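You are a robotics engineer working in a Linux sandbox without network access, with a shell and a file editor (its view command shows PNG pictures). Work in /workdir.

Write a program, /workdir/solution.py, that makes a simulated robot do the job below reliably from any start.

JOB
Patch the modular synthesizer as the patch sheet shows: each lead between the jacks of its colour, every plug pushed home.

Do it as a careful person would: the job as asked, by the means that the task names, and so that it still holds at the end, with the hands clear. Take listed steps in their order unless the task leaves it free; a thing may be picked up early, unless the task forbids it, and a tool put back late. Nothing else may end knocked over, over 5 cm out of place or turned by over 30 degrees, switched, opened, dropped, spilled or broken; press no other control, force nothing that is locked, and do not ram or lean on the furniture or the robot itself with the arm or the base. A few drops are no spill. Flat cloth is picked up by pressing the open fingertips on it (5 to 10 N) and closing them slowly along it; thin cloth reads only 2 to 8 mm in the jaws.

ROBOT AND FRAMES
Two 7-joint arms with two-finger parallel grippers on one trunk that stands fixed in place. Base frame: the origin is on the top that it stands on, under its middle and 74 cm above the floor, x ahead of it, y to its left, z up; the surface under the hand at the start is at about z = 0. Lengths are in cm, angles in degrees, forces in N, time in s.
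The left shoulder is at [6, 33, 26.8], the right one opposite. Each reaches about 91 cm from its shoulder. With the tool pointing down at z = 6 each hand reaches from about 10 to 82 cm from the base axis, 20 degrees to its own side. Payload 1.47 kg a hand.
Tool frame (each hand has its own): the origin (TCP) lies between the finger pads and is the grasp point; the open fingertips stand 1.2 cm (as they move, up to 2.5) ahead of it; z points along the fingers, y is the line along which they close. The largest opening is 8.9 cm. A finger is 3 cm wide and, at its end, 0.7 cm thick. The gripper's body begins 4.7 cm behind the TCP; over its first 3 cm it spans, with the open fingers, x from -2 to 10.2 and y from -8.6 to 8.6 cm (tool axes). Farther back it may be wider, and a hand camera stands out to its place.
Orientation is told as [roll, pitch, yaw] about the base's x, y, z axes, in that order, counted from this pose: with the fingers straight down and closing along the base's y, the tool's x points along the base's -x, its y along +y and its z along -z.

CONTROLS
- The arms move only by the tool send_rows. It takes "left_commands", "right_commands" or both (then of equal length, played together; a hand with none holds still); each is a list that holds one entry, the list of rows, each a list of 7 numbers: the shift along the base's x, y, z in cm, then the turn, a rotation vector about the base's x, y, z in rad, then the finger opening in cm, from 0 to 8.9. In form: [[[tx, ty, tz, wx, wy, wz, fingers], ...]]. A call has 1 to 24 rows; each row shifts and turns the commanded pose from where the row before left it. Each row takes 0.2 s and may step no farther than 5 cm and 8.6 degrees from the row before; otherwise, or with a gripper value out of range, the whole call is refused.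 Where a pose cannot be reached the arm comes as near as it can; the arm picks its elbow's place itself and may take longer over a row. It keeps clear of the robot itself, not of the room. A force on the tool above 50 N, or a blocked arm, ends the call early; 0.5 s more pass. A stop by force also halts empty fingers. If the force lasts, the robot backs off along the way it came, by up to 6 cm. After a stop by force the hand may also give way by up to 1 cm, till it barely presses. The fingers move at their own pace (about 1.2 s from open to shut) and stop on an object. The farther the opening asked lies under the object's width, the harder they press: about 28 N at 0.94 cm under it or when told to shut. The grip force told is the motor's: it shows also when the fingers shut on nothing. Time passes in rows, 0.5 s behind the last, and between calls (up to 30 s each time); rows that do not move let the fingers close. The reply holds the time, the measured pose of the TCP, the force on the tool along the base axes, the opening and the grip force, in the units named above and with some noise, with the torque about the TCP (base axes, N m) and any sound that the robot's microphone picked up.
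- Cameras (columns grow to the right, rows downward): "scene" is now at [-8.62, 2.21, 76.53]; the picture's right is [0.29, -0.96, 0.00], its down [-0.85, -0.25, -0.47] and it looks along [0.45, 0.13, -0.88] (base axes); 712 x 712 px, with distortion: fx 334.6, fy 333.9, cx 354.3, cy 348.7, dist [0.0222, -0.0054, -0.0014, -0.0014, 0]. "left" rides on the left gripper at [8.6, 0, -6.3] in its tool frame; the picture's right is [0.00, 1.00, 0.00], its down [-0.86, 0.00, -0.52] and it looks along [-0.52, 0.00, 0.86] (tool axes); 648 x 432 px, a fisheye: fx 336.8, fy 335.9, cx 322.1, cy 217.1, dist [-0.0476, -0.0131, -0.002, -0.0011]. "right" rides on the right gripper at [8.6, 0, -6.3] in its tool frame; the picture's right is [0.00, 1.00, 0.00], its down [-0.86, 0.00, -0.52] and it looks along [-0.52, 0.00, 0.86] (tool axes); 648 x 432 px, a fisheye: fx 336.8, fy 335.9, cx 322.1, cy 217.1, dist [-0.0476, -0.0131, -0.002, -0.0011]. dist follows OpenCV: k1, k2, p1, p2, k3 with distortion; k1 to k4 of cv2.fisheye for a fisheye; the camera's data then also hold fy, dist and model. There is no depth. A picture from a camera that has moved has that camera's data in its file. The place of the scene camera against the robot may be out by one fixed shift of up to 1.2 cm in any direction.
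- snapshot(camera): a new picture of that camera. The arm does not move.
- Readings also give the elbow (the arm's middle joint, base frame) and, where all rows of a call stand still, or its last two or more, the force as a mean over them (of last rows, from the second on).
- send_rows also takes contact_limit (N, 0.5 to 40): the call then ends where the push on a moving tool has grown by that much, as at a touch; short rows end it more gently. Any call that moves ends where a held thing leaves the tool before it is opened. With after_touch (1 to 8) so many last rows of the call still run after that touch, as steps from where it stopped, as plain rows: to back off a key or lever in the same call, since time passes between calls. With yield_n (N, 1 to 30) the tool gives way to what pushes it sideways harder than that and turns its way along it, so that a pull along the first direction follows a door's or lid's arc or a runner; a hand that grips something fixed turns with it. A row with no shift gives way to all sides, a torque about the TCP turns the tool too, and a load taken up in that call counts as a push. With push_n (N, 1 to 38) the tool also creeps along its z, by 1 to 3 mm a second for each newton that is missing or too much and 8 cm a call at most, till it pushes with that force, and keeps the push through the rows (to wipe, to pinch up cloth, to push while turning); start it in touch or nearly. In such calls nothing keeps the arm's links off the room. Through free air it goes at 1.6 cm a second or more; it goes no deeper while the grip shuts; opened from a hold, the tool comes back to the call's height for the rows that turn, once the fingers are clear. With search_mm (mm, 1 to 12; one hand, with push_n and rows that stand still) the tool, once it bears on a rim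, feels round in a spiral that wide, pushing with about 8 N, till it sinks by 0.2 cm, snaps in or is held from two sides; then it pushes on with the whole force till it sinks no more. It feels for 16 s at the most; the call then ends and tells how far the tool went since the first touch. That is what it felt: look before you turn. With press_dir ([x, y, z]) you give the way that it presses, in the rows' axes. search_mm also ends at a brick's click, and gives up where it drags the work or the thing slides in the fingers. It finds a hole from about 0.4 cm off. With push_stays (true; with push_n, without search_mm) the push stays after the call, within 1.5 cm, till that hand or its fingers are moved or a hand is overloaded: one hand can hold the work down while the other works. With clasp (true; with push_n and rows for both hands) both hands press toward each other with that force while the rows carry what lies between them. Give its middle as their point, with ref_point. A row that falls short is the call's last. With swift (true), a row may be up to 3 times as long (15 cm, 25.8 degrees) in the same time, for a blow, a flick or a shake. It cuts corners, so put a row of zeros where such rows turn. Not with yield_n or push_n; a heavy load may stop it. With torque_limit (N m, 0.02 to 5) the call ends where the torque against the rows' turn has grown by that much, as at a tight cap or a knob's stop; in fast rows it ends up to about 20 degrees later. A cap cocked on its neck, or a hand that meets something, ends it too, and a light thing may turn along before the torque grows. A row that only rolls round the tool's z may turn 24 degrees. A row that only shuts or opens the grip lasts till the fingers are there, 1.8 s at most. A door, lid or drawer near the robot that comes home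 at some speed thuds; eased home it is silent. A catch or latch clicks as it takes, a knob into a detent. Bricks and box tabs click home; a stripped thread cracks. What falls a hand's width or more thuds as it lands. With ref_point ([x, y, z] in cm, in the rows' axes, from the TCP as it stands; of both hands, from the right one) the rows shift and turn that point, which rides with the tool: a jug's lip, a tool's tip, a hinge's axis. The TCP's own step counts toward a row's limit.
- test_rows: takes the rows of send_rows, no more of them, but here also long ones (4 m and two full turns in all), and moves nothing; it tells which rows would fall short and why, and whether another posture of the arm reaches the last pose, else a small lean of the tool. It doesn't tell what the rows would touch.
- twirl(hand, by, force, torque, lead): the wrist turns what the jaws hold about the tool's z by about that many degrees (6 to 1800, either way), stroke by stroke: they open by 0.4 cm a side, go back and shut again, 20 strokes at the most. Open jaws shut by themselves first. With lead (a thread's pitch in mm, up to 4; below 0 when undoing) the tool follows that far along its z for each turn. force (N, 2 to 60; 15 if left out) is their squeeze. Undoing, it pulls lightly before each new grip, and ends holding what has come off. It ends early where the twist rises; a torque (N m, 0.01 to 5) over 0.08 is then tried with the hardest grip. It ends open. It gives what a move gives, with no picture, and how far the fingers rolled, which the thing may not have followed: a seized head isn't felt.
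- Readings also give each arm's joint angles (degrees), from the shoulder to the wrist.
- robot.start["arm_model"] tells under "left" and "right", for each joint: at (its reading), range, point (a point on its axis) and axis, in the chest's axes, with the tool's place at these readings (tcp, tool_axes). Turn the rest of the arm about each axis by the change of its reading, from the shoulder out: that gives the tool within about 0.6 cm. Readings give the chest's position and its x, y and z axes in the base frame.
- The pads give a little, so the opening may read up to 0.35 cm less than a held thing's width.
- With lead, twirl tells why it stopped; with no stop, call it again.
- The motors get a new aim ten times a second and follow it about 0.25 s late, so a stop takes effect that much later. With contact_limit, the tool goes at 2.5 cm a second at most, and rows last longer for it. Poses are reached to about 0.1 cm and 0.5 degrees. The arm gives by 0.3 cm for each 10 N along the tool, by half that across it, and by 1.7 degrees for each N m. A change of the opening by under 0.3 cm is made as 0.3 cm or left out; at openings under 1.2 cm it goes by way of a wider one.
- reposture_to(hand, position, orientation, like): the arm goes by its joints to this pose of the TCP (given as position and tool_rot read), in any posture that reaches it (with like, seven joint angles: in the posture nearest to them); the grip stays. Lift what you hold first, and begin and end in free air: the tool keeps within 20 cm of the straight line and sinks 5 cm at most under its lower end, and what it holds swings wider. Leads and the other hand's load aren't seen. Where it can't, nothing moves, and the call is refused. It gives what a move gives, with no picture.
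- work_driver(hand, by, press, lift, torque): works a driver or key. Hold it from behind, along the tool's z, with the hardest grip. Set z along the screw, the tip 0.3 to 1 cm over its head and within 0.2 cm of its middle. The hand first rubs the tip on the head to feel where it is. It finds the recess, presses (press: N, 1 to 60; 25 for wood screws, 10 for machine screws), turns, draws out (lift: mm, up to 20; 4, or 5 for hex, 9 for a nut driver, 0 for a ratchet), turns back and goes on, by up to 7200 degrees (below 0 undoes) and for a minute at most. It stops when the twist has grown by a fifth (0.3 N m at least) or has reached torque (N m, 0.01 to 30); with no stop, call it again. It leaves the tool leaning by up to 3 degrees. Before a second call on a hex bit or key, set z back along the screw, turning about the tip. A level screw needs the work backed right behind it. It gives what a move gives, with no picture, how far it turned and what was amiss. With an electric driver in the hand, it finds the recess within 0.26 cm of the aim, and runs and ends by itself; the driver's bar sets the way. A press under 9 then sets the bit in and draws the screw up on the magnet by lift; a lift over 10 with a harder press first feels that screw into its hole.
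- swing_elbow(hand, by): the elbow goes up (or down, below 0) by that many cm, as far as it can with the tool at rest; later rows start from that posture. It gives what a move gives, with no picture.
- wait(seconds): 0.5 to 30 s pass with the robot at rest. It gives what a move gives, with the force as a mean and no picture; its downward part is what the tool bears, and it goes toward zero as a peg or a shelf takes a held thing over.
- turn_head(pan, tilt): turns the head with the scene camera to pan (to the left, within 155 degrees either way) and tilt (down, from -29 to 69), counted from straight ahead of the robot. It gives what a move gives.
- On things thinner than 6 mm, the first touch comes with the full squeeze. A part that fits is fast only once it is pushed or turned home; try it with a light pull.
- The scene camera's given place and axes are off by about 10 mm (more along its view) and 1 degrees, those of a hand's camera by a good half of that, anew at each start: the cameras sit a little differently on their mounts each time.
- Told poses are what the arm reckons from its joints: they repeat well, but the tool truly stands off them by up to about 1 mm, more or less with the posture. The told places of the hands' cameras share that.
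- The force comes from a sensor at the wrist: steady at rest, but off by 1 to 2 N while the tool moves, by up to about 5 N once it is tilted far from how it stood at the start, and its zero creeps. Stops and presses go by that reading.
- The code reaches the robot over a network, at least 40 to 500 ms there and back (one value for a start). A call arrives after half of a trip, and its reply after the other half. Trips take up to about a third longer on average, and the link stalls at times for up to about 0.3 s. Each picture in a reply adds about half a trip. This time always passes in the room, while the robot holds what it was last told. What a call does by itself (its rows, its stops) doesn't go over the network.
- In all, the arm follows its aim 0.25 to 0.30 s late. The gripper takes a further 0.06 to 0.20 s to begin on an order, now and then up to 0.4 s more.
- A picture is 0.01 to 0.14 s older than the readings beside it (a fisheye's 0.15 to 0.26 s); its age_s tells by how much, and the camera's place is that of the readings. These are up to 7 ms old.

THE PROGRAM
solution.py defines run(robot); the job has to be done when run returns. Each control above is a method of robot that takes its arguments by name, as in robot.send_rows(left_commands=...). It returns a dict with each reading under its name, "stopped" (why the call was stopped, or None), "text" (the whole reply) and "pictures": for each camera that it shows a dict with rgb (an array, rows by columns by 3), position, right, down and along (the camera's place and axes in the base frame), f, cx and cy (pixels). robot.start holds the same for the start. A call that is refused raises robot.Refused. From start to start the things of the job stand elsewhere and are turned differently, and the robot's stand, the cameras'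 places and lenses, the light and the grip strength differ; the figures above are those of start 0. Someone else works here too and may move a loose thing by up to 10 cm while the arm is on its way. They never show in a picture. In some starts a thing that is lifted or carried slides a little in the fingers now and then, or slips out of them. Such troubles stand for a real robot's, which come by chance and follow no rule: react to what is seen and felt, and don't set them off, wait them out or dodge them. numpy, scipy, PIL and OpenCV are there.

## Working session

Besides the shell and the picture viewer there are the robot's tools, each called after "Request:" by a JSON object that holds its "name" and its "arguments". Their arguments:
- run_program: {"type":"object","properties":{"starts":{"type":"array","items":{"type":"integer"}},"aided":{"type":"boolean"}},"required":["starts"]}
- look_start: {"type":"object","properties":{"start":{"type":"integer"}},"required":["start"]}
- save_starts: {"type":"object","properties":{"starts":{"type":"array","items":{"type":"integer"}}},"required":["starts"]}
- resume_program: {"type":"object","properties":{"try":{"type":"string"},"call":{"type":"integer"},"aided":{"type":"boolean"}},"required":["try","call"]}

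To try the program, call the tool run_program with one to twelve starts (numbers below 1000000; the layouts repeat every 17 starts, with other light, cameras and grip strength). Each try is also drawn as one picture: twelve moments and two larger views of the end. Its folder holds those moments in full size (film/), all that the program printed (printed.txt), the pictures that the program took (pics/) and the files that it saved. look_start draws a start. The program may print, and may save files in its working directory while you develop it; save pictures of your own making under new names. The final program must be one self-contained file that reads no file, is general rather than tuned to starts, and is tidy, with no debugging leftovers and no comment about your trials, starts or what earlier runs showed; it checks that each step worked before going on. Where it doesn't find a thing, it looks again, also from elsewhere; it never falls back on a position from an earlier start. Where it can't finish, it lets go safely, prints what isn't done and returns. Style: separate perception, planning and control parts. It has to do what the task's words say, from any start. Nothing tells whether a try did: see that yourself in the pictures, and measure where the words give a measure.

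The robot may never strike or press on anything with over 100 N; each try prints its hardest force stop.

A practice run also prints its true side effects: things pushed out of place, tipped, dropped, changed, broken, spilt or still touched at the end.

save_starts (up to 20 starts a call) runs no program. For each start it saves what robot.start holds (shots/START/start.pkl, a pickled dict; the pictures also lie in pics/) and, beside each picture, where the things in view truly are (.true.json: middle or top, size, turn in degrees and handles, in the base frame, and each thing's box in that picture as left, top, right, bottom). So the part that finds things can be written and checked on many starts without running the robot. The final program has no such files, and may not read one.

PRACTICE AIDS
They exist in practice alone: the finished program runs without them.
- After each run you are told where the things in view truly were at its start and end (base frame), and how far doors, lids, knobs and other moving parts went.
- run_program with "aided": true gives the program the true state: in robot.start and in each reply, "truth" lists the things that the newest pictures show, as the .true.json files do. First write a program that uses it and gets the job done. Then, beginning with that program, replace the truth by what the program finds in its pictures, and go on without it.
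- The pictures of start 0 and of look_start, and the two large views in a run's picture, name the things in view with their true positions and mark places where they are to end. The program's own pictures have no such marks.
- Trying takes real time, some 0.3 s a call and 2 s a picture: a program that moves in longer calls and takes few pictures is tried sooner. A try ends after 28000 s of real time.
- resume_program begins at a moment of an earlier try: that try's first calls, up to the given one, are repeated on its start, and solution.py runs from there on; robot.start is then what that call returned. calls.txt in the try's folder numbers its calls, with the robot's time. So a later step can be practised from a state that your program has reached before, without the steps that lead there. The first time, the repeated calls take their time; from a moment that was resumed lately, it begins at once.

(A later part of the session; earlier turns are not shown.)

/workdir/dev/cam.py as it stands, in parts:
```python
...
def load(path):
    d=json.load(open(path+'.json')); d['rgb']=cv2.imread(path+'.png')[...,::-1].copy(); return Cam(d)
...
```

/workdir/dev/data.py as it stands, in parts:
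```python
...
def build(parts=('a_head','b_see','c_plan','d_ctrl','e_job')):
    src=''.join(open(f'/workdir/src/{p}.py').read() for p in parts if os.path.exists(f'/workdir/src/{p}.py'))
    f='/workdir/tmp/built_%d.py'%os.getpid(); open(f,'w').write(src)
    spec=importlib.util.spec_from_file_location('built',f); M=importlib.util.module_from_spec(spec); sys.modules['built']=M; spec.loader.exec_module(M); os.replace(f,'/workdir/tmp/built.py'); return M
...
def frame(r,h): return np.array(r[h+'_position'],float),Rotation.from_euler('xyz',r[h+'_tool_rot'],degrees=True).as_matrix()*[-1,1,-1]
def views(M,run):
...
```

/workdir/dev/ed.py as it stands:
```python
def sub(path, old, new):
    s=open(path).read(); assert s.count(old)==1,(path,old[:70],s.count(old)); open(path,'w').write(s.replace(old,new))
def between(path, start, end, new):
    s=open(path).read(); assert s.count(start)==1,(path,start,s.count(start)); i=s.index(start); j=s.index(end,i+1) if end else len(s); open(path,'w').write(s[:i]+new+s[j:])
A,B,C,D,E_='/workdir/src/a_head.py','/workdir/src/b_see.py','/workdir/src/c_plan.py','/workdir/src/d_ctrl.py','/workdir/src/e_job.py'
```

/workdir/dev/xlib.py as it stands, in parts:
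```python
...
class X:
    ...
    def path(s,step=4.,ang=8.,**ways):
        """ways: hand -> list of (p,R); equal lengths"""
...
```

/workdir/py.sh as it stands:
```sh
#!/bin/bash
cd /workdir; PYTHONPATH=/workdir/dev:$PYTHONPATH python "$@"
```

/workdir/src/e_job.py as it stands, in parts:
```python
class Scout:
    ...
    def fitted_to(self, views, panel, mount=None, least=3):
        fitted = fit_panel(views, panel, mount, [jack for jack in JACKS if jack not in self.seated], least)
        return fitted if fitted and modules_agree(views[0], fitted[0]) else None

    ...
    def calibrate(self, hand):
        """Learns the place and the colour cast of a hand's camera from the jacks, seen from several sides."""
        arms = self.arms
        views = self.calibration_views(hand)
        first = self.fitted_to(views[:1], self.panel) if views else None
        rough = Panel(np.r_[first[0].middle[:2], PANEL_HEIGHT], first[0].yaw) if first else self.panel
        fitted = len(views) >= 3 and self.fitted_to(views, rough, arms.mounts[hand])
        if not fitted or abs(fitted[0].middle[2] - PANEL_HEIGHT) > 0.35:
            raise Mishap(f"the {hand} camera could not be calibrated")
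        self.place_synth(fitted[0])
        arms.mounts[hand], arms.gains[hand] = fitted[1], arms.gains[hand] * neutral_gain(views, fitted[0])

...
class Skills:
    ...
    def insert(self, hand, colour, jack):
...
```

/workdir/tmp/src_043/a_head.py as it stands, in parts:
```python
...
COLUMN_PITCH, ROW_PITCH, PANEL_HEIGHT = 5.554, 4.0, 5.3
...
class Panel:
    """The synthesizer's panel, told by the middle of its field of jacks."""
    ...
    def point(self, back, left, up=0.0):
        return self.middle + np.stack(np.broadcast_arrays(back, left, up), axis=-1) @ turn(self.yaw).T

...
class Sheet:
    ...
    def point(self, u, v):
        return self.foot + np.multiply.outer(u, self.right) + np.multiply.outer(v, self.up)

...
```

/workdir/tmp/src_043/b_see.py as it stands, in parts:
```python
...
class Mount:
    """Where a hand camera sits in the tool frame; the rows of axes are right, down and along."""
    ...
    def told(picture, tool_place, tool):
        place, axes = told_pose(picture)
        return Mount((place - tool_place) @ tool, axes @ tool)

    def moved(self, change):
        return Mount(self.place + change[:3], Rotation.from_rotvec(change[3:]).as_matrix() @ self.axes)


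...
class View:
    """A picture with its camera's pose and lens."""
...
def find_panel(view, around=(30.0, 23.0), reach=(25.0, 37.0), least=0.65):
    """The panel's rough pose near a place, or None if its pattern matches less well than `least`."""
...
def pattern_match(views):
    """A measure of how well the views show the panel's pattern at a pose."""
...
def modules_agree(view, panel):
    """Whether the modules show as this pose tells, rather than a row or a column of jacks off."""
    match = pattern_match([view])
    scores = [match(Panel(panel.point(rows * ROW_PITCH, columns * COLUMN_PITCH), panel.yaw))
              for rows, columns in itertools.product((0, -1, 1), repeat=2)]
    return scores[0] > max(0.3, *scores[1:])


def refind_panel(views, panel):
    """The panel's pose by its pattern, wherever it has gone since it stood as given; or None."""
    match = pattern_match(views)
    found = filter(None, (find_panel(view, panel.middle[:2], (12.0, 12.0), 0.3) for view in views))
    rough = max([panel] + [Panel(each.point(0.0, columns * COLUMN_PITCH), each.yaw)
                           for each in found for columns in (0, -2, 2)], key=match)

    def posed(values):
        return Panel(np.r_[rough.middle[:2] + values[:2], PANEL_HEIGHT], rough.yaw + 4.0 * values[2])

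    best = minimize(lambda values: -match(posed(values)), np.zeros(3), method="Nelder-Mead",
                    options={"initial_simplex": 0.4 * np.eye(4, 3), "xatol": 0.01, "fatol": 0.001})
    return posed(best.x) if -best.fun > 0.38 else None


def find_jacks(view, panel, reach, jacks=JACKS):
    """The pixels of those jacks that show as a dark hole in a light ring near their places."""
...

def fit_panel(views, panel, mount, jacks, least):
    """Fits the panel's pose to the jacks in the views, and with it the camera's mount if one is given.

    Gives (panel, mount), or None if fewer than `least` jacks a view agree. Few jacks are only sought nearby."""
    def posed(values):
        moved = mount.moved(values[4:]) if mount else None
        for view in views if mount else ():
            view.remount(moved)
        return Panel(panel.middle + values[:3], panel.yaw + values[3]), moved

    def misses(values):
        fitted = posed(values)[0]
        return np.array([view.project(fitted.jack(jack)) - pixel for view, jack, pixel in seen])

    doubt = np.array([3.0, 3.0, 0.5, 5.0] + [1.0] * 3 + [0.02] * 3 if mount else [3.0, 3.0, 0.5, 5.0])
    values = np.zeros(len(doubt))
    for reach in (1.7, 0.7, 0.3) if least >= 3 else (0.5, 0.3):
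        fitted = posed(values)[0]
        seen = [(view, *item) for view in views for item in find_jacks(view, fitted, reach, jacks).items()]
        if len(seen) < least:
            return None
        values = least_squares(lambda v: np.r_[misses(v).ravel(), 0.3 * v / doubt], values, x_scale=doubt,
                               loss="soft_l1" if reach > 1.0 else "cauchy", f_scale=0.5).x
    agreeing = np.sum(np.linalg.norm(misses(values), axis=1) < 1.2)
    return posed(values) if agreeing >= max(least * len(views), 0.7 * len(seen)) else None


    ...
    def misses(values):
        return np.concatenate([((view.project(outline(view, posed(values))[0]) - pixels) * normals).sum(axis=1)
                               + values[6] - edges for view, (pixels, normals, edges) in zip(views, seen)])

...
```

View /workdir/tmp/m.png

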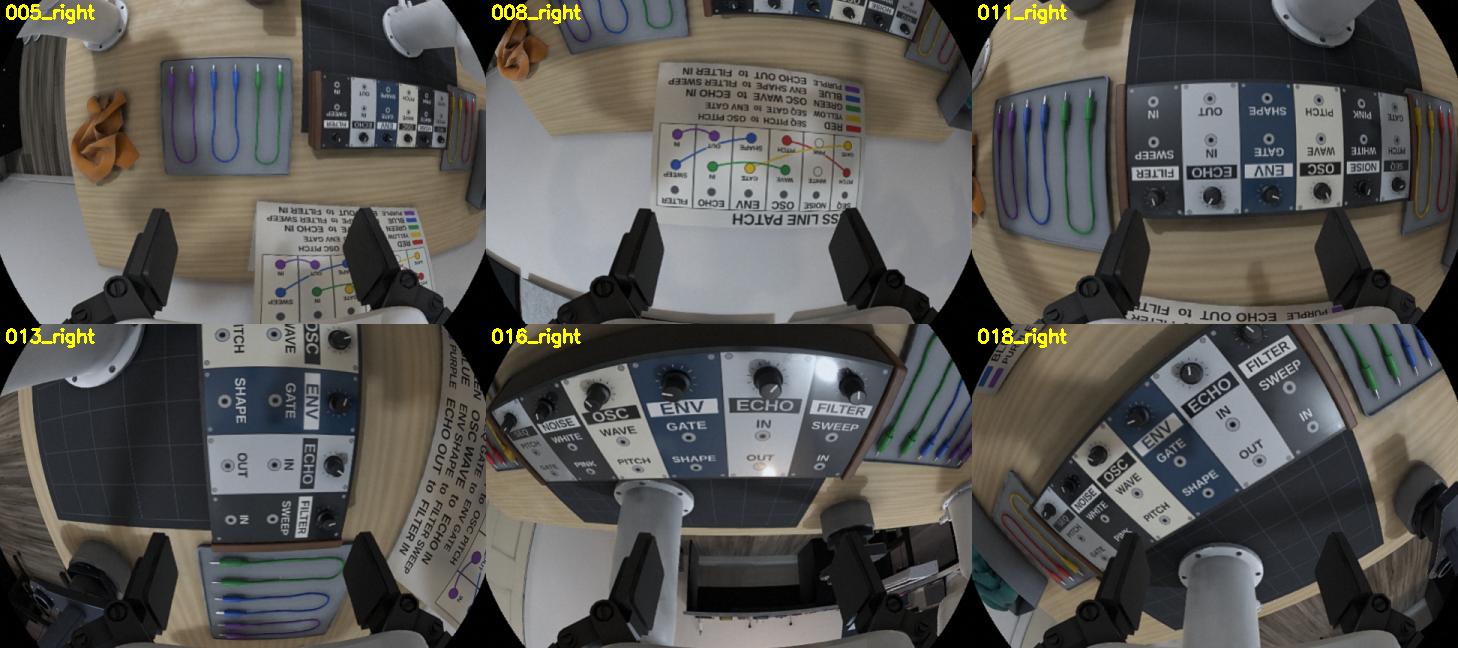

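```bash
cd /workdir && cat dev/data.py dev/state.py; python - <<'E'
import pickle
for n in pickle.load(open('/workdir/runs/044_start194/notes.pkl','rb')):
    if n['name'] in('fit_panel','modules_agree','fitted_to'): print(n['name'],n['args'][1:3] if n['name']!='fitted_to' else '',n.get('out'))
E
```

```text
import pickle, glob, cv2, numpy as np, importlib.util, sys, os
from scipy.spatial.transform import Rotation
def build(parts=('a_head','b_see','c_plan','d_ctrl','e_job')):
    src=''.join(open(f'/workdir/src/{p}.py').read() for p in parts if os.path.exists(f'/workdir/src/{p}.py'))
    f='/workdir/tmp/built_%d.py'%os.getpid(); open(f,'w').write(src)
    spec=importlib.util.spec_from_file_location('built',f); M=importlib.util.module_from_spec(spec); sys.modules['built']=M; spec.loader.exec_module(M); os.replace(f,'/workdir/tmp/built.py'); return M
def load_log(run):
    log=pickle.load(open(run+'/log.pkl','rb')); files=sorted(glob.glob(run+'/pics/*.png'),key=lambda f:int(f.split('/')[-1].split('_')[0]))
    q={c:[f for f in files if f.endswith(c+'.png')] for c in('left','right','scene')}
    for n,kw,d in log:
        for c,p in d.get('pictures',{}).items():
            p['file']=q[c].pop(0); p['rgb']=cv2.imread(p['file'])[...,::-1].copy()
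    return log
def frame(r,h): return np.array(r[h+'_position'],float),Rotation.from_euler('xyz',r[h+'_tool_rot'],degrees=True).as_matrix()*[-1,1,-1]
def views(M,run):
    log=load_log(run); st=log[0][2]; now=st; out=[]
    mounts={h:M.Mount.told(st['pictures'][h],*frame(st,h)) for h in M.HANDS}
    for n,kw,d in log[1:]:
        if 'left_position' in d: now=d
        if n=='snapshot':
            c=kw['camera']; p=d['pictures'][c]
            v=M.View(p,np.ones(3)) if c=='scene' else M.View(p,np.ones(3),mounts[c],frame(now,c))
            v.cam=c; v.file=p['file']; v.truth=d.get('truth'); v.now=now; v.pic=p; out.append(v)
    return out,mounts,log
def save(name,im): cv2.imwrite(name,np.clip(im,0,255).astype(np.uint8)[...,::-1] if im.ndim==3 else np.clip(im,0,255).astype(np.uint8))
def cal_views(M,run):
    """Views with the program's own calibration applied; .n is the call's number."""
    V,mounts,log=views(M,run); notes=pickle.load(open(run+'/notes.pkl','rb'))
    last=[n for n in notes if 'mounts' in n]; last=max(last,key=lambda n:n['n1'])
    idx=[i for i,(n,kw,d) in enumerate(log) if n=='snapshot']
    for v,i in zip(V,idx):
        v.n=i
        if v.cam!='scene': v.remount(M.Mount(*last['mounts'][v.cam][1:])); v.rgb*=np.float32(last['gains'][v.cam])
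    return {v.n:v for v in V},notes,log
def resumed_views(M,run,base):
    """Views of a resumed experiment, with the base run's calibration."""
    log=pickle.load(open(run+'/log.pkl','rb')); notes=pickle.load(open(base+'/notes.pkl','rb'))
    last=max([n for n in notes if 'mounts' in n],key=lambda n:n['n1']); files=sorted(glob.glob(run+'/pics/*.png'),key=lambda f:int(f.split('/')[-1].split('_')[0]))
    out=[]; now=None
    for n,kw,d in log[1:]:
        if 'left_position' in d: now=d
        if n=='snapshot': out.append((kw['camera'],d,now))
    V=[]
    for (c,d,now),f in zip(out,files[-len(out):]):
        p=d['pictures'][c]; p['rgb']=cv2.imread(f)[...,::-1].copy()
        v=M.View(p,np.ones(3)) if c=='scene' else M.View(p,last['gains'][c],M.Mount(*last['mounts'][c][1:]),frame(now,c)); v.file=f; v.truth=d.get('truth'); V.append(v)
    panel=M.Panel(*[n for n in notes if n['name']=='place_synth'][-1]['args'][1][1:])
    return V,panel
PATCH={'red':[(0,0),(2,1)],'yellow':[(0,1),(3,0)],'green':[(2,0),(4,0)],'blue':[(3,1),(5,0)],'purple':[(4,1),(5,1)]}
def draw_cables(M,V,panel,cables,name):
    col={'red':(255,0,0),'yellow':(200,170,0),'green':(0,160,0),'blue':(0,0,255),'purple':(170,0,200)}
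    ims=[]
    for v in V:
        im=np.clip(v.rgb,0,255).astype(np.uint8).copy()
        for c,P in cables.items():
            for p in v.project(P[::max(1,len(P)//40)]): cv2.circle(im,(int(round(p[0])),int(round(p[1]))),1,(255,255,255),-1)
        ims.append(im)
    im=np.full((432,648,3),255,np.uint8); s=10
    top=lambda p:(int(210-(p[1]-panel.middle[1])*s),int(150-(p[0]-panel.middle[0])*s)); side=lambda p:(int(550+(p[0]-panel.middle[0])*s),int(420-p[2]*s))
    cv2.circle(im,top([6,33]),46,(0,0,0),1); cv2.rectangle(im,side([1.4,0,0]),side([10.6,0,26]),(0,0,0),1)
    for j in M.JACKS: cv2.circle(im,top(panel.jack(j)),4,(0,0,0),1); cv2.circle(im,side(panel.jack(j)),4,(0,0,0),1)
    for c,P in cables.items():
        for f in(top,side):
            for p in P: cv2.circle(im,f(p),1,col[c],-1)
    ims.append(im)
    ims=[cv2.resize(i,None,fx=.75,fy=.75,interpolation=cv2.INTER_AREA) for i in ims]
    while len(ims)%3: ims.append(0*ims[0])
    save(name,np.vstack([np.hstack(ims[i:i+3]) for i in range(0,len(ims),3)]))
"""Restores a Job at a call of a logged run, for offline planning."""
import sys,pickle,numpy as np; sys.path.insert(0,'/workdir/dev')
from data import *
np.set_printoptions(precision=1,suppress=True,linewidth=220)
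def restore(M,run,call):
    log=pickle.load(open(run+'/log.pkl','rb')); notes=pickle.load(open(run+'/notes.pkl','rb'))
    class R: start=log[0][2]
    job=M.Job(R); a=job.arms; a.readings=[d for k,kw,d in log[:call+1] if 'left_position' in d][-1]
    done=[n for n in notes if n.get('n1',1e9)<=call]; last=max([n for n in done if 'held' in n],key=lambda n:(n['n1'],-n['n0']))
    for nm,kw,d in log[:call+1]:
        for h in M.HANDS:
            if h+'_commands' in kw and nm=='send_rows': a.opening[h]=kw[h+'_commands'][0][-1][6]
    for h in M.HANDS:
        a.mounts[h]=M.Mount(*last['mounts'][h][1:]); g=last['held'][h]; a.held[h]=g and M.Plug(*g[1:]); a.yaw[h]=a.reading(h,'tool_rot')[2]
    for n in notes:
        if n['name']=='insert' and 'error' not in n and n['n1']-2<=call: job.scout.seated[n['args'][3]]=n['args'][2]
        if n['name']=='unplug' and n['n1']<=call and 'error' not in n: job.scout.seated.pop(n['args'][3],None)
    job.scout.place_synth(M.Panel(*[n for n in done if n['name']=='place_synth'][-1]['args'][1][1:]))
    job.scout.sheet=M.Sheet(*[n for n in done if n["name"]=="find_sheet" and n.get("out")][-1]["out"][1:]); job.planner.room.put_sheet(job.scout.sheet); job.patch=PATCH
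    return job,log,notes
def errors(run,text):
    notes=pickle.load(open(run+'/notes.pkl','rb')); out=[]; 
    for n in notes:
        if text in n.get('error',''): out.append(n)
    return out
def why(M,pl,state,ways,margin=0.0):
    poses=M.sampled({h:state[h].pose for h in ways},ways,3.0); joints={h:state[h].joints for h in M.HANDS}
    needed=np.minimum(pl.clearances(state,joints,ways)-0.3,margin); N=len(next(iter(poses.values())))
    for row in range(1,N):
        for h in ways:
            j=pl.models[h].reach(poses[h][row],joints[h])
            if j is None: return 'ik %s row %d/%d %s %s'%(h,row,N,poses[h][row],joints[h])
            joints[h]=j
        c=pl.clearances(state,joints,ways)
        if np.any(c<needed):
            i=np.argmin(c-needed); n=len(state[h].shape); return 'clear row %d/%d idx %d (tool %d) %.1f %s %s'%(row,N,i,n,c[i],poses[h][row],joints[h])
    return 'ok'
fitted_to  (('Panel', array([22.7225612 , 28.23726646,  4.5463604 ]), np.float64(1.3444857859109836)), None)
fit_panel (('Panel', array([22.81580693, 28.15241399,  5.3       ]), np.float64(2.0)), None) (('Panel', array([22.7225612 , 28.23726646,  4.5463604 ]), np.float64(1.3444857859109836)), None)
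modules_agree (('Panel', array([22.7225612 , 28.23726646,  4.5463604 ]), np.float64(1.3444857859109836)),) True
fitted_to  (('Panel', array([24.8011128 , 28.9477305 , 15.06075988]), np.float64(2.42227715257346)), ('Mount', array([ 11.84234146,   1.15307846, -16.81407924]), array([[ 0.00966574,  0.99971847,  0.02166936],
       [-0.85356947,  0.01953722, -0.52061258],
       [-0.52088937, -0.0134642 ,  0.853518  ]])))
fit_panel (('Panel', array([22.7225612 , 28.23726646,  5.3       ]), np.float64(1.3444857859109836)), ('Mount', array([ 8.69, -0.02, -6.37]), array([[-1.38581428e-03,  9.99999003e-01, -2.71096727e-04],
       [-8.56705698e-01, -1.32706904e-03, -5.15803825e-01],
       [-5.15803671e-01, -4.82558196e-04,  8.56706683e-01]]))) (('Panel', array([24.8011128 , 28.9477305 , 15.06075988]), np.float64(2.42227715257346)), ('Mount', array([ 11.84234146,   1.15307846, -16.81407924]), array([[ 0.00966574,  0.99971847,  0.02166936],
       [-0.85356947,  0.01953722, -0.52061258],
       [-0.52088937, -0.0134642 ,  0.853518  ]])))
modules_agree (('Panel', array([24.8011128 , 28.9477305 , 15.06075988]), np.float64(2.42227715257346)),) True
```

```bash
cd /workdir && cat > tmp/c194.py <<'E'
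import sys; sys.path.insert(0,'dev')
from data import *
M=build(); np.set_printoptions(precision=2,suppress=True,linewidth=200)
V,mounts,log=views(M,'runs/044_start194'); V=V[2:6]
ls=M.least_squares; fj=M.find_jacks
def spy_ls(f,x,**k):
    r=ls(f,x,**k); m=np.linalg.norm(f(r.x)[:-len(x)].reshape(-1,2),axis=1); m0=np.linalg.norm(f(x)[:-len(x)].reshape(-1,2),axis=1); f(r.x)
    print('  before',m0.round(0)); print('  ->',r.x,'nfev',r.nfev,'misses',m.round(1)); return r
def spy_fj(v,p,reach,j):
    o=fj(v,p,reach,j); print('reach',reach,len(o),sorted(o)); return o
M.least_squares=spy_ls; M.find_jacks=spy_fj
r=M.fit_panel(V,M.Panel([22.7225612 , 28.23726646,  5.3],1.344),mounts['right'],M.JACKS,3)
print(r[0].middle,r[1].place)
E
./py.sh tmp/c194.py
```

```text
reach 1.7 12 [(0, 0), (0, 1), (1, 0), (1, 1), (2, 0), (2, 1), (3, 0), (3, 1), (4, 0), (4, 1), (5, 0), (5, 1)]
reach 1.7 6 [(3, 0), (3, 1), (4, 0), (4, 1), (5, 0), (5, 1)]
reach 1.7 1 [(1, 1)]
reach 1.7 1 [(2, 0)]
  before [ 4.  4.  5.  5.  4.  4.  3.  3.  0.  2.  3.  4. 32. 34. 26. 29. 21. 24. 19. 19.]
  -> [ 1.43  0.45  8.56  4.48  2.92  0.8  -9.07  0.02 -0.    0.08] nfev 26 misses [ 0.6  0.3  0.3  0.1  0.2  0.3  0.3  0.4  0.3  0.1  0.5  0.7  0.4  0.7  0.3  0.4  0.2  0.4 51.3  0.7]
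reach 0.7 12 [(0, 0), (0, 1), (1, 0), (1, 1), (2, 0), (2, 1), (3, 0), (3, 1), (4, 0), (4, 1), (5, 0), (5, 1)]
reach 0.7 6 [(3, 0), (3, 1), (4, 0), (4, 1), (5, 0), (5, 1)]
reach 0.7 0 []
reach 0.7 3 [(2, 0), (3, 0), (5, 0)]
  before [ 1.  0.  0.  0.  0.  0.  0.  0.  0.  0.  0.  1.  0.  1.  0.  0.  0.  0.  1.  6. 11.]
  -> [  2.1    0.65   9.43   0.31   3.07   1.07 -10.11   0.01   0.01   0.01] nfev 15 misses [0.  0.1 0.  0.1 0.  0.1 0.1 0.1 0.  0.1 0.1 0.1 0.1 0.  0.2 0.1 0.  0.1 6.3 1.9 3.8]
reach 0.3 12 [(0, 0), (0, 1), (1, 0), (1, 1), (2, 0), (2, 1), (3, 0), (3, 1), (4, 0), (4, 1), (5, 0), (5, 1)]
reach 0.3 6 [(3, 0), (3, 1), (4, 0), (4, 1), (5, 0), (5, 1)]
reach 0.3 0 []
reach 0.3 2 [(2, 0), (5, 0)]
  before [0. 0. 0. 0. 0. 0. 0. 0. 0. 0. 0. 0. 0. 0. 0. 0. 0. 0. 3. 4.]
  -> [  2.08   0.71   9.76   1.08   3.15   1.17 -10.44   0.01   0.01   0.02] nfev 8 misses [0.  0.1 0.  0.1 0.  0.1 0.1 0.1 0.  0.1 0.1 0.1 0.1 0.1 0.2 0.1 0.1 0.2 2.5 0.2]
[24.8  28.95 15.06] [ 11.84   1.15 -16.81]
```

```bash
cd /workdir && cat > tmp/e45.py <<'E'
import sys; sys.path.insert(0,'dev')
from ed import *
sub(B,'''def fit_panel(views, panel, mount, jacks, least):
    """Fits the panel's pose to the jacks in the views, and with it the camera's mount if one is given.

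    Gives (panel, mount), or None if fewer than `least` jacks a view agree. Few jacks are only sought nearby."""
''','''def fit_panel(views, panel, mount, jacks, least):
    """Fits the panel's pose to the jacks in the views, and with it the camera's mount if one is given.

    Gives (panel, mount), or None if fewer than `least` jacks a view agree. Few jacks are only sought nearby.
    A mount that is off shows the panel at another place in each view, so it is first found in each by its pattern."""
''')
sub(B,'''    values = np.zeros(len(doubt))
    for reach in (1.7, 0.7, 0.3) if least >= 3 else (0.5, 0.3):
        fitted = posed(values)[0]
        seen = [(view, *item) for view in views for item in find_jacks(view, fitted, reach, jacks).items()]
        if len(seen) < least:
            return None
        values = least_squares(lambda v: np.r_[misses(v).ravel(), 0.3 * v / doubt], values, x_scale=doubt,
                               loss="soft_l1" if reach > 1.0 else "cauchy", f_scale=0.5).x
''','''    values = np.zeros(len(doubt))
    shown = [(mount and refind_panel([view], panel)) or panel for view in views]
    for reach in (1.7, 0.7, 0.3) if least >= 3 else (0.5, 0.3):
        seen = [(view, *item) for view, rough in zip(views, shown)
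                for item in find_jacks(view, rough, reach, jacks).items()]
        if len(seen) < least:
            return None
        values = least_squares(lambda v: np.r_[misses(v).ravel(), 0.3 * v / doubt], values, x_scale=doubt,
                               loss="soft_l1" if reach > 1.0 else "cauchy", f_scale=0.5).x
        shown = [posed(values)[0]] * len(views)
''')
sub(E_,'''        first = self.fitted_to(views[:1], self.panel) if views else None
        rough = Panel(np.r_[first[0].middle[:2], PANEL_HEIGHT], first[0].yaw) if first else self.panel
        fitted = len(views) >= 3 and self.fitted_to(views, rough, arms.mounts[hand])
''','''        fitted = len(views) >= 3 and self.fitted_to(views, self.panel, arms.mounts[hand])
''')
E
python tmp/e45.py && cat > tmp/calall.py <<'E'
import sys,time; sys.path.insert(0,'dev')
from data import *
M=build(); np.set_printoptions(precision=2,suppress=True,linewidth=200)
sig=float(sys.argv[1]); rng=np.random.default_rng(int(sig*10)+1)
for run in sys.argv[2:]:
    log=pickle.load(open(run+'/log.pkl','rb')); notes=pickle.load(open(run+'/notes.pkl','rb'))
    files=sorted(glob.glob(run+'/pics/*.png'),key=lambda f:int(f.split('/')[-1].split('_')[0]))
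    q={c:[f for f in files if f.endswith(c+'.png')] for c in('left','right','scene')}
    st=log[0][2]; now=st; shots=[]
    for i,(n,kw,d) in enumerate(log[:40]):
        if 'left_position' in d: now=d
        for c,p in d.get('pictures',{}).items():
            p['file']=q[c].pop(0)
            if n=='snapshot': shots.append((i,c,p,now))
    for n in notes:
        if n['name']!='calibrate': continue
        h=n['args'][1]; told=M.Mount.told(st['pictures'][h],*frame(st,h)); ref=M.Mount(*n['mounts'][h][1:])
        mount=told.moved(np.r_[rng.normal(0,sig,3),rng.normal(0,sig*0.017,3)])
        def V(i,c,p,now): return M.View({**p,'rgb':cv2.imread(p['file'])[...,::-1]},np.ones(3),mount,frame(now,c))
        vs=[V(*s) for s in shots if n['n0']<s[0]<=n['n1']]
        panel=M.find_panel(V(*shots[0])) if h=='right' else M.Panel(*[m for m in notes if m['name']=='place_synth' and m['n1']<=n['n0']][-1]['args'][1][1:])
        t=time.process_time(); r=panel and M.fit_panel(vs,panel,mount,M.JACKS,3); t=time.process_time()-t
        ok=bool(r) and M.modules_agree(vs[0],r[0]) and abs(r[0].middle[2]-5.3)<0.35
        print(run[5:],h,len(vs),'OK' if ok else 'FAIL' if panel else 'NOPANEL','told-err',(ref.place-mount.place),'diff %.3f'%np.linalg.norm(r[1].place-ref.place) if r else None,r and round(r[0].middle[2],2),'cpu %.1f'%t,flush=True)
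E
export OMP_NUM_THREADS=1; ./py.sh tmp/calall.py 0 runs/044_start194 runs/042* runs/039* runs/043* > tmp/p1.txt 2>&1 & sleep 2; ./py.sh tmp/calall.py 0.9 runs/042* runs/044* runs/038* > tmp/p2.txt 2>&1; wait; head -3 tmp/p1.txt; for f in tmp/p1.txt tmp/p2.txt; do awk '{print $4}' $f | sort | uniq -c; grep -v " OK " $f; grep -o "diff [0-9.]*" $f | sort -k2 -n | tail -4 | tr '\n' ' '; grep -o "cpu [0-9.]*" $f | sort -k2 -n | tail -1; done
```

```text
044_start194 right 4 OK told-err [0. 0. 0.] diff 1.268 5.25 cpu 4.2
042_start159 right 4 OK told-err [-0.17  0.59 -0.16] diff 0.000 5.32 cpu 4.8
042_start159 left 4 FAIL told-err [0.14 0.27 0.47] diff 1.438 4.49 cpu 6.2
     23 FAIL
     50 OK
042_start159 left 4 FAIL told-err [0.14 0.27 0.47] diff 1.438 4.49 cpu 6.2
042_start160 left 4 FAIL told-err [-0.55 -0.43  0.26] diff 2.282 3.79 cpu 7.6
042_start163 left 4 FAIL told-err [-0.17 -0.05  1.16] diff 8.690 0.72 cpu 7.9
042_start164 left 4 FAIL told-err [ 0.01 -0.04  0.45] None None cpu 7.7
042_start166 left 4 FAIL told-err [ 0.07 -0.23 -0.23] diff 1.181 4.07 cpu 8.4
042_start167 left 4 FAIL told-err [-0.19 -0.16  0.2 ] None None cpu 6.1
042_start168 left 4 FAIL told-err [-0.23  0.5   0.33] None None cpu 6.6
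042_start169 left 4 FAIL told-err [-0.49 -0.18  0.63] None None cpu 5.8
042_start171 left 4 FAIL told-err [ 0.22 -0.43  0.21] None None cpu 5.6
039_start119 left 4 FAIL told-err [-0.16  0.23 -0.75] None None cpu 5.5
039_start125 left 4 FAIL told-err [-0.17  0.19  0.13] None None cpu 5.8
039_start126 left 4 FAIL told-err [ 0.72 -0.5  -0.66] None None cpu 5.7
039_start127 left 4 FAIL told-err [ 0.46 -0.04 -0.73] diff 2.166 3.79 cpu 5.2
039_start129 left 4 FAIL told-err [ 0.2   0.34 -0.09] diff 2.220 3.06 cpu 6.4
039_start130 left 4 FAIL told-err [-0.7   0.25  0.11] diff 3.026 2.97 cpu 5.5
039_start134 left 4 FAIL told-err [-0.09  0.19 -0.34] None None cpu 6.9
043_start175 right 4 FAIL told-err [-0.23  0.89 -0.26] None None cpu 7.2
043_start175 left 4 FAIL told-err [ 0.27 -0.43 -0.03] None None cpu 6.7
043_start177 left 4 FAIL told-err [-0.11 -0.14  0.13] diff 8.789 0.71 cpu 6.5
043_start178 left 4 FAIL told-err [-0.19  0.17 -0.64] None None cpu 6.3
043_start180 left 4 FAIL told-err [ 0.2  -0.08 -0.54] None None cpu 7.3
043_start181 left 4 FAIL told-err [ 0.54 -0.05  0.43] None None cpu 8.7
043_start184 left 4 FAIL told-err [-0.21  0.4   0.36] None None cpu 7.4
diff 6.501 diff 6.622 diff 8.690 diff 8.789 cpu 8.7
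     29 FAIL
      1 NOPANEL
     41 OK
042_start159 left 4 FAIL told-err [-0.62 -0.51  0.05] diff 1.511 4.46 cpu 6.9
042_start160 left 4 FAIL told-err [-0.39 -0.81  1.15] diff 2.271 3.79 cpu 6.8
042_start161 left 4 FAIL told-err [ 1.25  1.8  -0.64] diff 19.209 -0.61 cpu 10.6
042_start162 left 4 FAIL told-err [-0.64 -0.88 -0.06] None None cpu 6.4
042_start163 left 4 FAIL told-err [-0.7   1.93  2.31] diff 4.333 2.01 cpu 6.7
042_start164 left 4 FAIL told-err [0.27 0.31 1.26] None None cpu 8.2
042_start166 left 4 FAIL told-err [ 0.59 -0.24 -0.96] diff 2.171 3.98 cpu 7.1
042_start167 right 4 NOPANEL told-err [ 0.54 -0.13 -2.26] None None cpu 0.0
042_start167 left 4 FAIL told-err [-0.29  1.17  0.3 ] None None cpu 7.2
042_start169 left 4 FAIL told-err [-1.44  0.62  1.8 ] diff 2.583 5.48 cpu 6.1
042_start171 left 4 FAIL told-err [ 0.44 -0.77  1.07] None None cpu 7.3
044_start188 left 4 FAIL told-err [3.17 0.4  0.1 ] None None cpu 5.1
044_start189 left 4 FAIL told-err [-0.08  0.43  0.72] diff 6.294 5.68 cpu 6.2
044_start190 left 4 FAIL told-err [-0.72  0.4   1.05] None None cpu 5.2
044_start193 left 4 FAIL told-err [-1.04  0.4   0.22] None None cpu 6.1
044_start194 right 4 FAIL told-err [-1.44  0.15 -0.32] diff 5.492 9.75 cpu 4.6
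044_start196 right 4 FAIL told-err [-1.05 -0.64  2.41] diff 8.132 0.36 cpu 4.9
044_start196 left 4 FAIL told-err [-0.13  0.81 -0.48] None None cpu 5.0
044_start197 left 4 FAIL told-err [-1.22  0.57  1.77] None None cpu 6.1
038_start103 right 4 FAIL told-err [-0.92  0.43  2.22] None None cpu 6.7
038_start103 left 4 FAIL told-err [ 0.    0.93 -0.47] None None cpu 5.8
038_start104 right 4 FAIL told-err [-0.34 -1.7  -0.1 ] None None cpu 7.1
038_start104 left 4 FAIL told-err [-0.04 -1.1  -0.48] None None cpu 8.9
038_start106 left 4 FAIL told-err [-2.   -0.53 -0.86] None None cpu 4.6
038_start107 left 4 FAIL told-err [-0.7  -1.1   1.29] None None cpu 8.5
038_start108 left 4 FAIL told-err [ 0.55 -0.86 -0.17] diff 1.263 3.94 cpu 6.8
038_start86 left 4 FAIL told-err [-0.87  0.58 -0.38] None None cpu 6.7
038_start87 left 4 FAIL told-err [-1.07 -1.16  0.81] None None cpu 7.3
038_start90 left 4 FAIL told-err [-0.28 -0.76  2.69] None None cpu 6.3
038_start91 left 4 FAIL told-err [0.34 0.49 1.31] None None cpu 10.6
diff 6.471 diff 6.641 diff 8.132 diff 19.209 cpu 10.6
```

```bash
cd /workdir && cat > tmp/e46.py <<'E'
import sys; sys.path.insert(0,'dev')
from ed import *
sub(B,'''    shown = [(mount and refind_panel([view], panel)) or panel for view in views]
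''','''    shown = [shown_near(view, panel) if mount else panel for view in views]
''')
sub(B,'''def refind_panel(views, panel):''','''def shown_near(view, panel):
    """The pose within a few cm of the given one at which the panel's pattern shows best."""
    shifts = itertools.product(np.arange(-4.2, 4.3, 0.6), np.arange(-4.0, 4.1, 1.0))
    return max((Panel(panel.point(*shift), panel.yaw) for shift in shifts), key=pattern_match([view]))


def refind_panel(views, panel):''')
E
python tmp/e46.py; export OMP_NUM_THREADS=1; ./py.sh tmp/calall.py 0 runs/044_start194 runs/042* runs/039* runs/043* > tmp/p1.txt 2>&1 & sleep 2; ./py.sh tmp/calall.py 0.9 runs/042* runs/044* runs/038* > tmp/p2.txt 2>&1; wait; head -3 tmp/p1.txt; for f in tmp/p1.txt tmp/p2.txt; do awk '{print $4}' $f | sort | uniq -c; grep -v " OK " $f; grep -o "diff [0-9.]*" $f | sort -k2 -n | tail -4 | tr '\n' ' '; grep -o "cpu [0-9.]*" $f | sort -k2 -n | tail -1; done
```

```text
044_start194 right 4 OK told-err [0. 0. 0.] diff 1.268 5.25 cpu 5.5
042_start159 right 4 OK told-err [-0.17  0.59 -0.16] diff 0.000 5.32 cpu 5.1
042_start159 left 4 OK told-err [0.14 0.27 0.47] diff 0.000 5.12 cpu 6.4
     73 OK
diff 0.001 diff 0.001 diff 0.012 diff 1.268 cpu 7.4
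      1 NOPANEL
     70 OK
042_start167 right 4 NOPANEL told-err [ 0.54 -0.13 -2.26] None None cpu 0.0
diff 0.012 diff 0.013 diff 0.038 diff 1.268 cpu 6.9
```

```bash
cd /workdir && for s in 184 188 190 201; do echo == $s; python dev/notes.py runs/044_start$s 36 300 | cut -c1-200 | grep -E " (pick|take_other_end|sight|let_go|insert|unplug|lay_down|set_upright) " | sed -E 's/Mishap/M/' | head -32; done
```

```text
== 184
38 41 t76+11 take_other_end (,left,red) -> M('the plug slipped out of the left hand')
41 52 t88+18 pick (,red) -> None
52 63 t106+33 take_other_end (,left,red) -> None
56 61 t129+5 sight (,right,red) -> Pl[30.15  6.48 16.03][ 0.   -0.01 -1.  ]
63 82 t139+30 insert (,right,red,(2,1)) -> None
82 160 t169+117 insert (,left,red,(0,0)) -> M('the red plug did not snap in')
161 163 t287+1 insert (,left,red,(0,0)) -> M('the red plug does not sit well in the left hand')
163 168 t288+13 unplug (,right,red,(2,1)) -> None
168 172 t301+8 let_go (,left) -> None
172 180 t309+10 take_other_end (,right,red) -> M('the left hand cannot get at the free red plug')
175 180 t316+4 sight (,left,red) -> Pl[32.05  1.16 18.07][ 0.79  0.24 -0.56]
180 184 t320+8 take_other_end (,right,red) -> M('no place was found to hold the lead up')
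182 184 t325+3 set_upright (,right) -> None
184 188 t328+6 take_other_end (,right,red) -> M('no place was found to hold the lead up')
186 188 t332+2 set_upright (,right) -> None
188 192 t334+6 take_other_end (,right,red) -> M('no place was found to hold the lead up')
190 192 t339+2 set_upright (,right) -> None
192 196 t341+7 take_other_end (,right,red) -> M('no place was found to hold the lead up')
194 196 t346+2 set_upright (,right) -> None
196 201 t348+10 lay_down (,right) -> None
== 188
36 41 t78+16 take_other_end (,right,blue) -> M('the plug slipped out of the right hand')
41 51 t95+28 pick (,blue) -> M('the blue plug is not where it was')
52 75 t126+55 pick (,blue) -> M('the blue plug is not where it was')
76 99 t185+58 pick (,blue) -> M('the blue plug is not where it was')
100 123 t246+55 pick (,blue) -> None
123 141 t301+37 take_other_end (,right,blue) -> M('the left hand cannot get at the free blue plug')
126 141 t315+23 sight (,left,blue) -> Pl[33.56  0.65 39.96][ 0.53  0.01 -0.85]
141 145 t338+16 take_other_end (,right,blue) -> M('no place was found to hold the lead up')
143 145 t348+6 set_upright (,right) -> None
145 149 t354+17 take_other_end (,right,blue) -> M('no place was found to hold the lead up')
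147 149 t366+6 set_upright (,right) -> None
149 153 t372+16 take_other_end (,right,blue) -> M('no place was found to hold the lead up')
151 153 t382+6 set_upright (,right) -> None
153 157 t388+17 take_other_end (,right,blue) -> M('no place was found to hold the lead up')
155 157 t399+6 set_upright (,right) -> None
157 162 t405+15 lay_down (,right) -> None
== 190
39 42 t82+15 take_other_end (,left,yellow) -> M('the plug slipped out of the left hand')
42 54 t97+24 pick (,yellow) -> None
54 69 t121+37 take_other_end (,left,yellow) -> M('the free yellow plug does not show hanging still')
58 69 t143+14 sight (,right,yellow) -> M('the free yellow plug does not show hanging still')
69 78 t157+19 take_other_end (,left,yellow) -> M('the right hand cannot get at the free yellow plug')
73 78 t172+4 sight (,right,yellow) -> Pl[29.02 -5.79 13.32][ 0.27 -0.28 -0.92]
78 89 t176+21 take_other_end (,left,yellow) -> None
82 87 t188+5 sight (,right,yellow) -> Pl[36.47 -4.11 13.28][-0.38  0.19 -0.9 ]
89 93 t197+12 let_go (,left) -> None
93 102 t209+12 take_other_end (,right,yellow) -> M('the left hand cannot get at the free yellow plug')
97 102 t216+4 sight (,left,yellow) -> Pl[29.54 -2.62 18.38][-0.49  0.65 -0.59]
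102 106 t220+7 take_other_end (,right,yellow) -> M('no place was found to hold the lead up')
104 106 t225+2 set_upright (,right) -> None
106 110 t228+5 take_other_end (,right,yellow) -> M('no place was found to hold the lead up')
108 110 t231+2 set_upright (,right) -> None
110 114 t233+6 take_other_end (,right,yellow) -> M('no place was found to hold the lead up')
112 114 t238+2 set_upright (,right) -> None
114 118 t240+6 take_other_end (,right,yellow) -> M('no place was found to hold the lead up')
116 118 t244+2 set_upright (,right) -> None
118 123 t246+10 lay_down (,right) -> None
== 201
38 49 t85+19 pick (,green) -> None
49 59 t104+24 take_other_end (,right,green) -> None
52 57 t117+6 sight (,left,green) -> Pl[29.45 -1.81 16.17][ 0.01 -0.01 -1.  ]
59 176 t128+192 insert (,right,green,(4,0)) -> M('the green plug did not snap in')
177 181 t322+10 let_go (,right) -> None
181 201 t332+126 take_other_end (,left,green) -> M('the free green plug does not show hanging still')
184 201 t339+119 sight (,right,green) -> M('the free green plug does not show hanging still')
201 222 t458+64 take_other_end (,left,green) -> M('the free green plug does not show hanging still')
205 222 t480+42 sight (,right,green) -> M('the free green plug does not show hanging still')
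222 243 t523+82 take_other_end (,left,green) -> M('the free green plug does not show hanging still')
226 243 t533+71 sight (,right,green) -> M('the free green plug does not show hanging still')
243 264 t605+52 take_other_end (,left,green) -> M('the free green plug does not show hanging still')
247 264 t613+44 sight (,right,green) -> M('the free green plug does not show hanging still')
264 275 t657+22 take_other_end (,left,green) -> M('the right hand cannot get at the free green plug')
268 275 t669+10 sight (,right,green) -> Pl[30.91  0.73 20.79][ 0.61  0.63 -0.48]
275 279 t679+12 lay_down (,left) -> None
```

```bash
cd /workdir; ls; wc -l src/*; cat build.sh; ls runs | tail -15
```

```text
build.sh
dev
pics
py.sh
runs
shots
solution.py
src
start0
tmp
  169 src/a_head.py
  496 src/b_see.py
  591 src/c_plan.py
  174 src/d_ctrl.py
  558 src/e_job.py
 1988 total
#!/bin/bash
cd /workdir; cat src/a_head.py src/b_see.py src/c_plan.py src/d_ctrl.py src/e_job.py "$@" > solution.py && python -c "import ast;ast.parse(open('solution.py').read())" && wc -l solution.py
043_start182
043_start184
043_start186
044_start184
044_start187
044_start188
044_start189
044_start190
044_start191
044_start193
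044_start194
044_start196
044_start197
044_start199
044_start201
```

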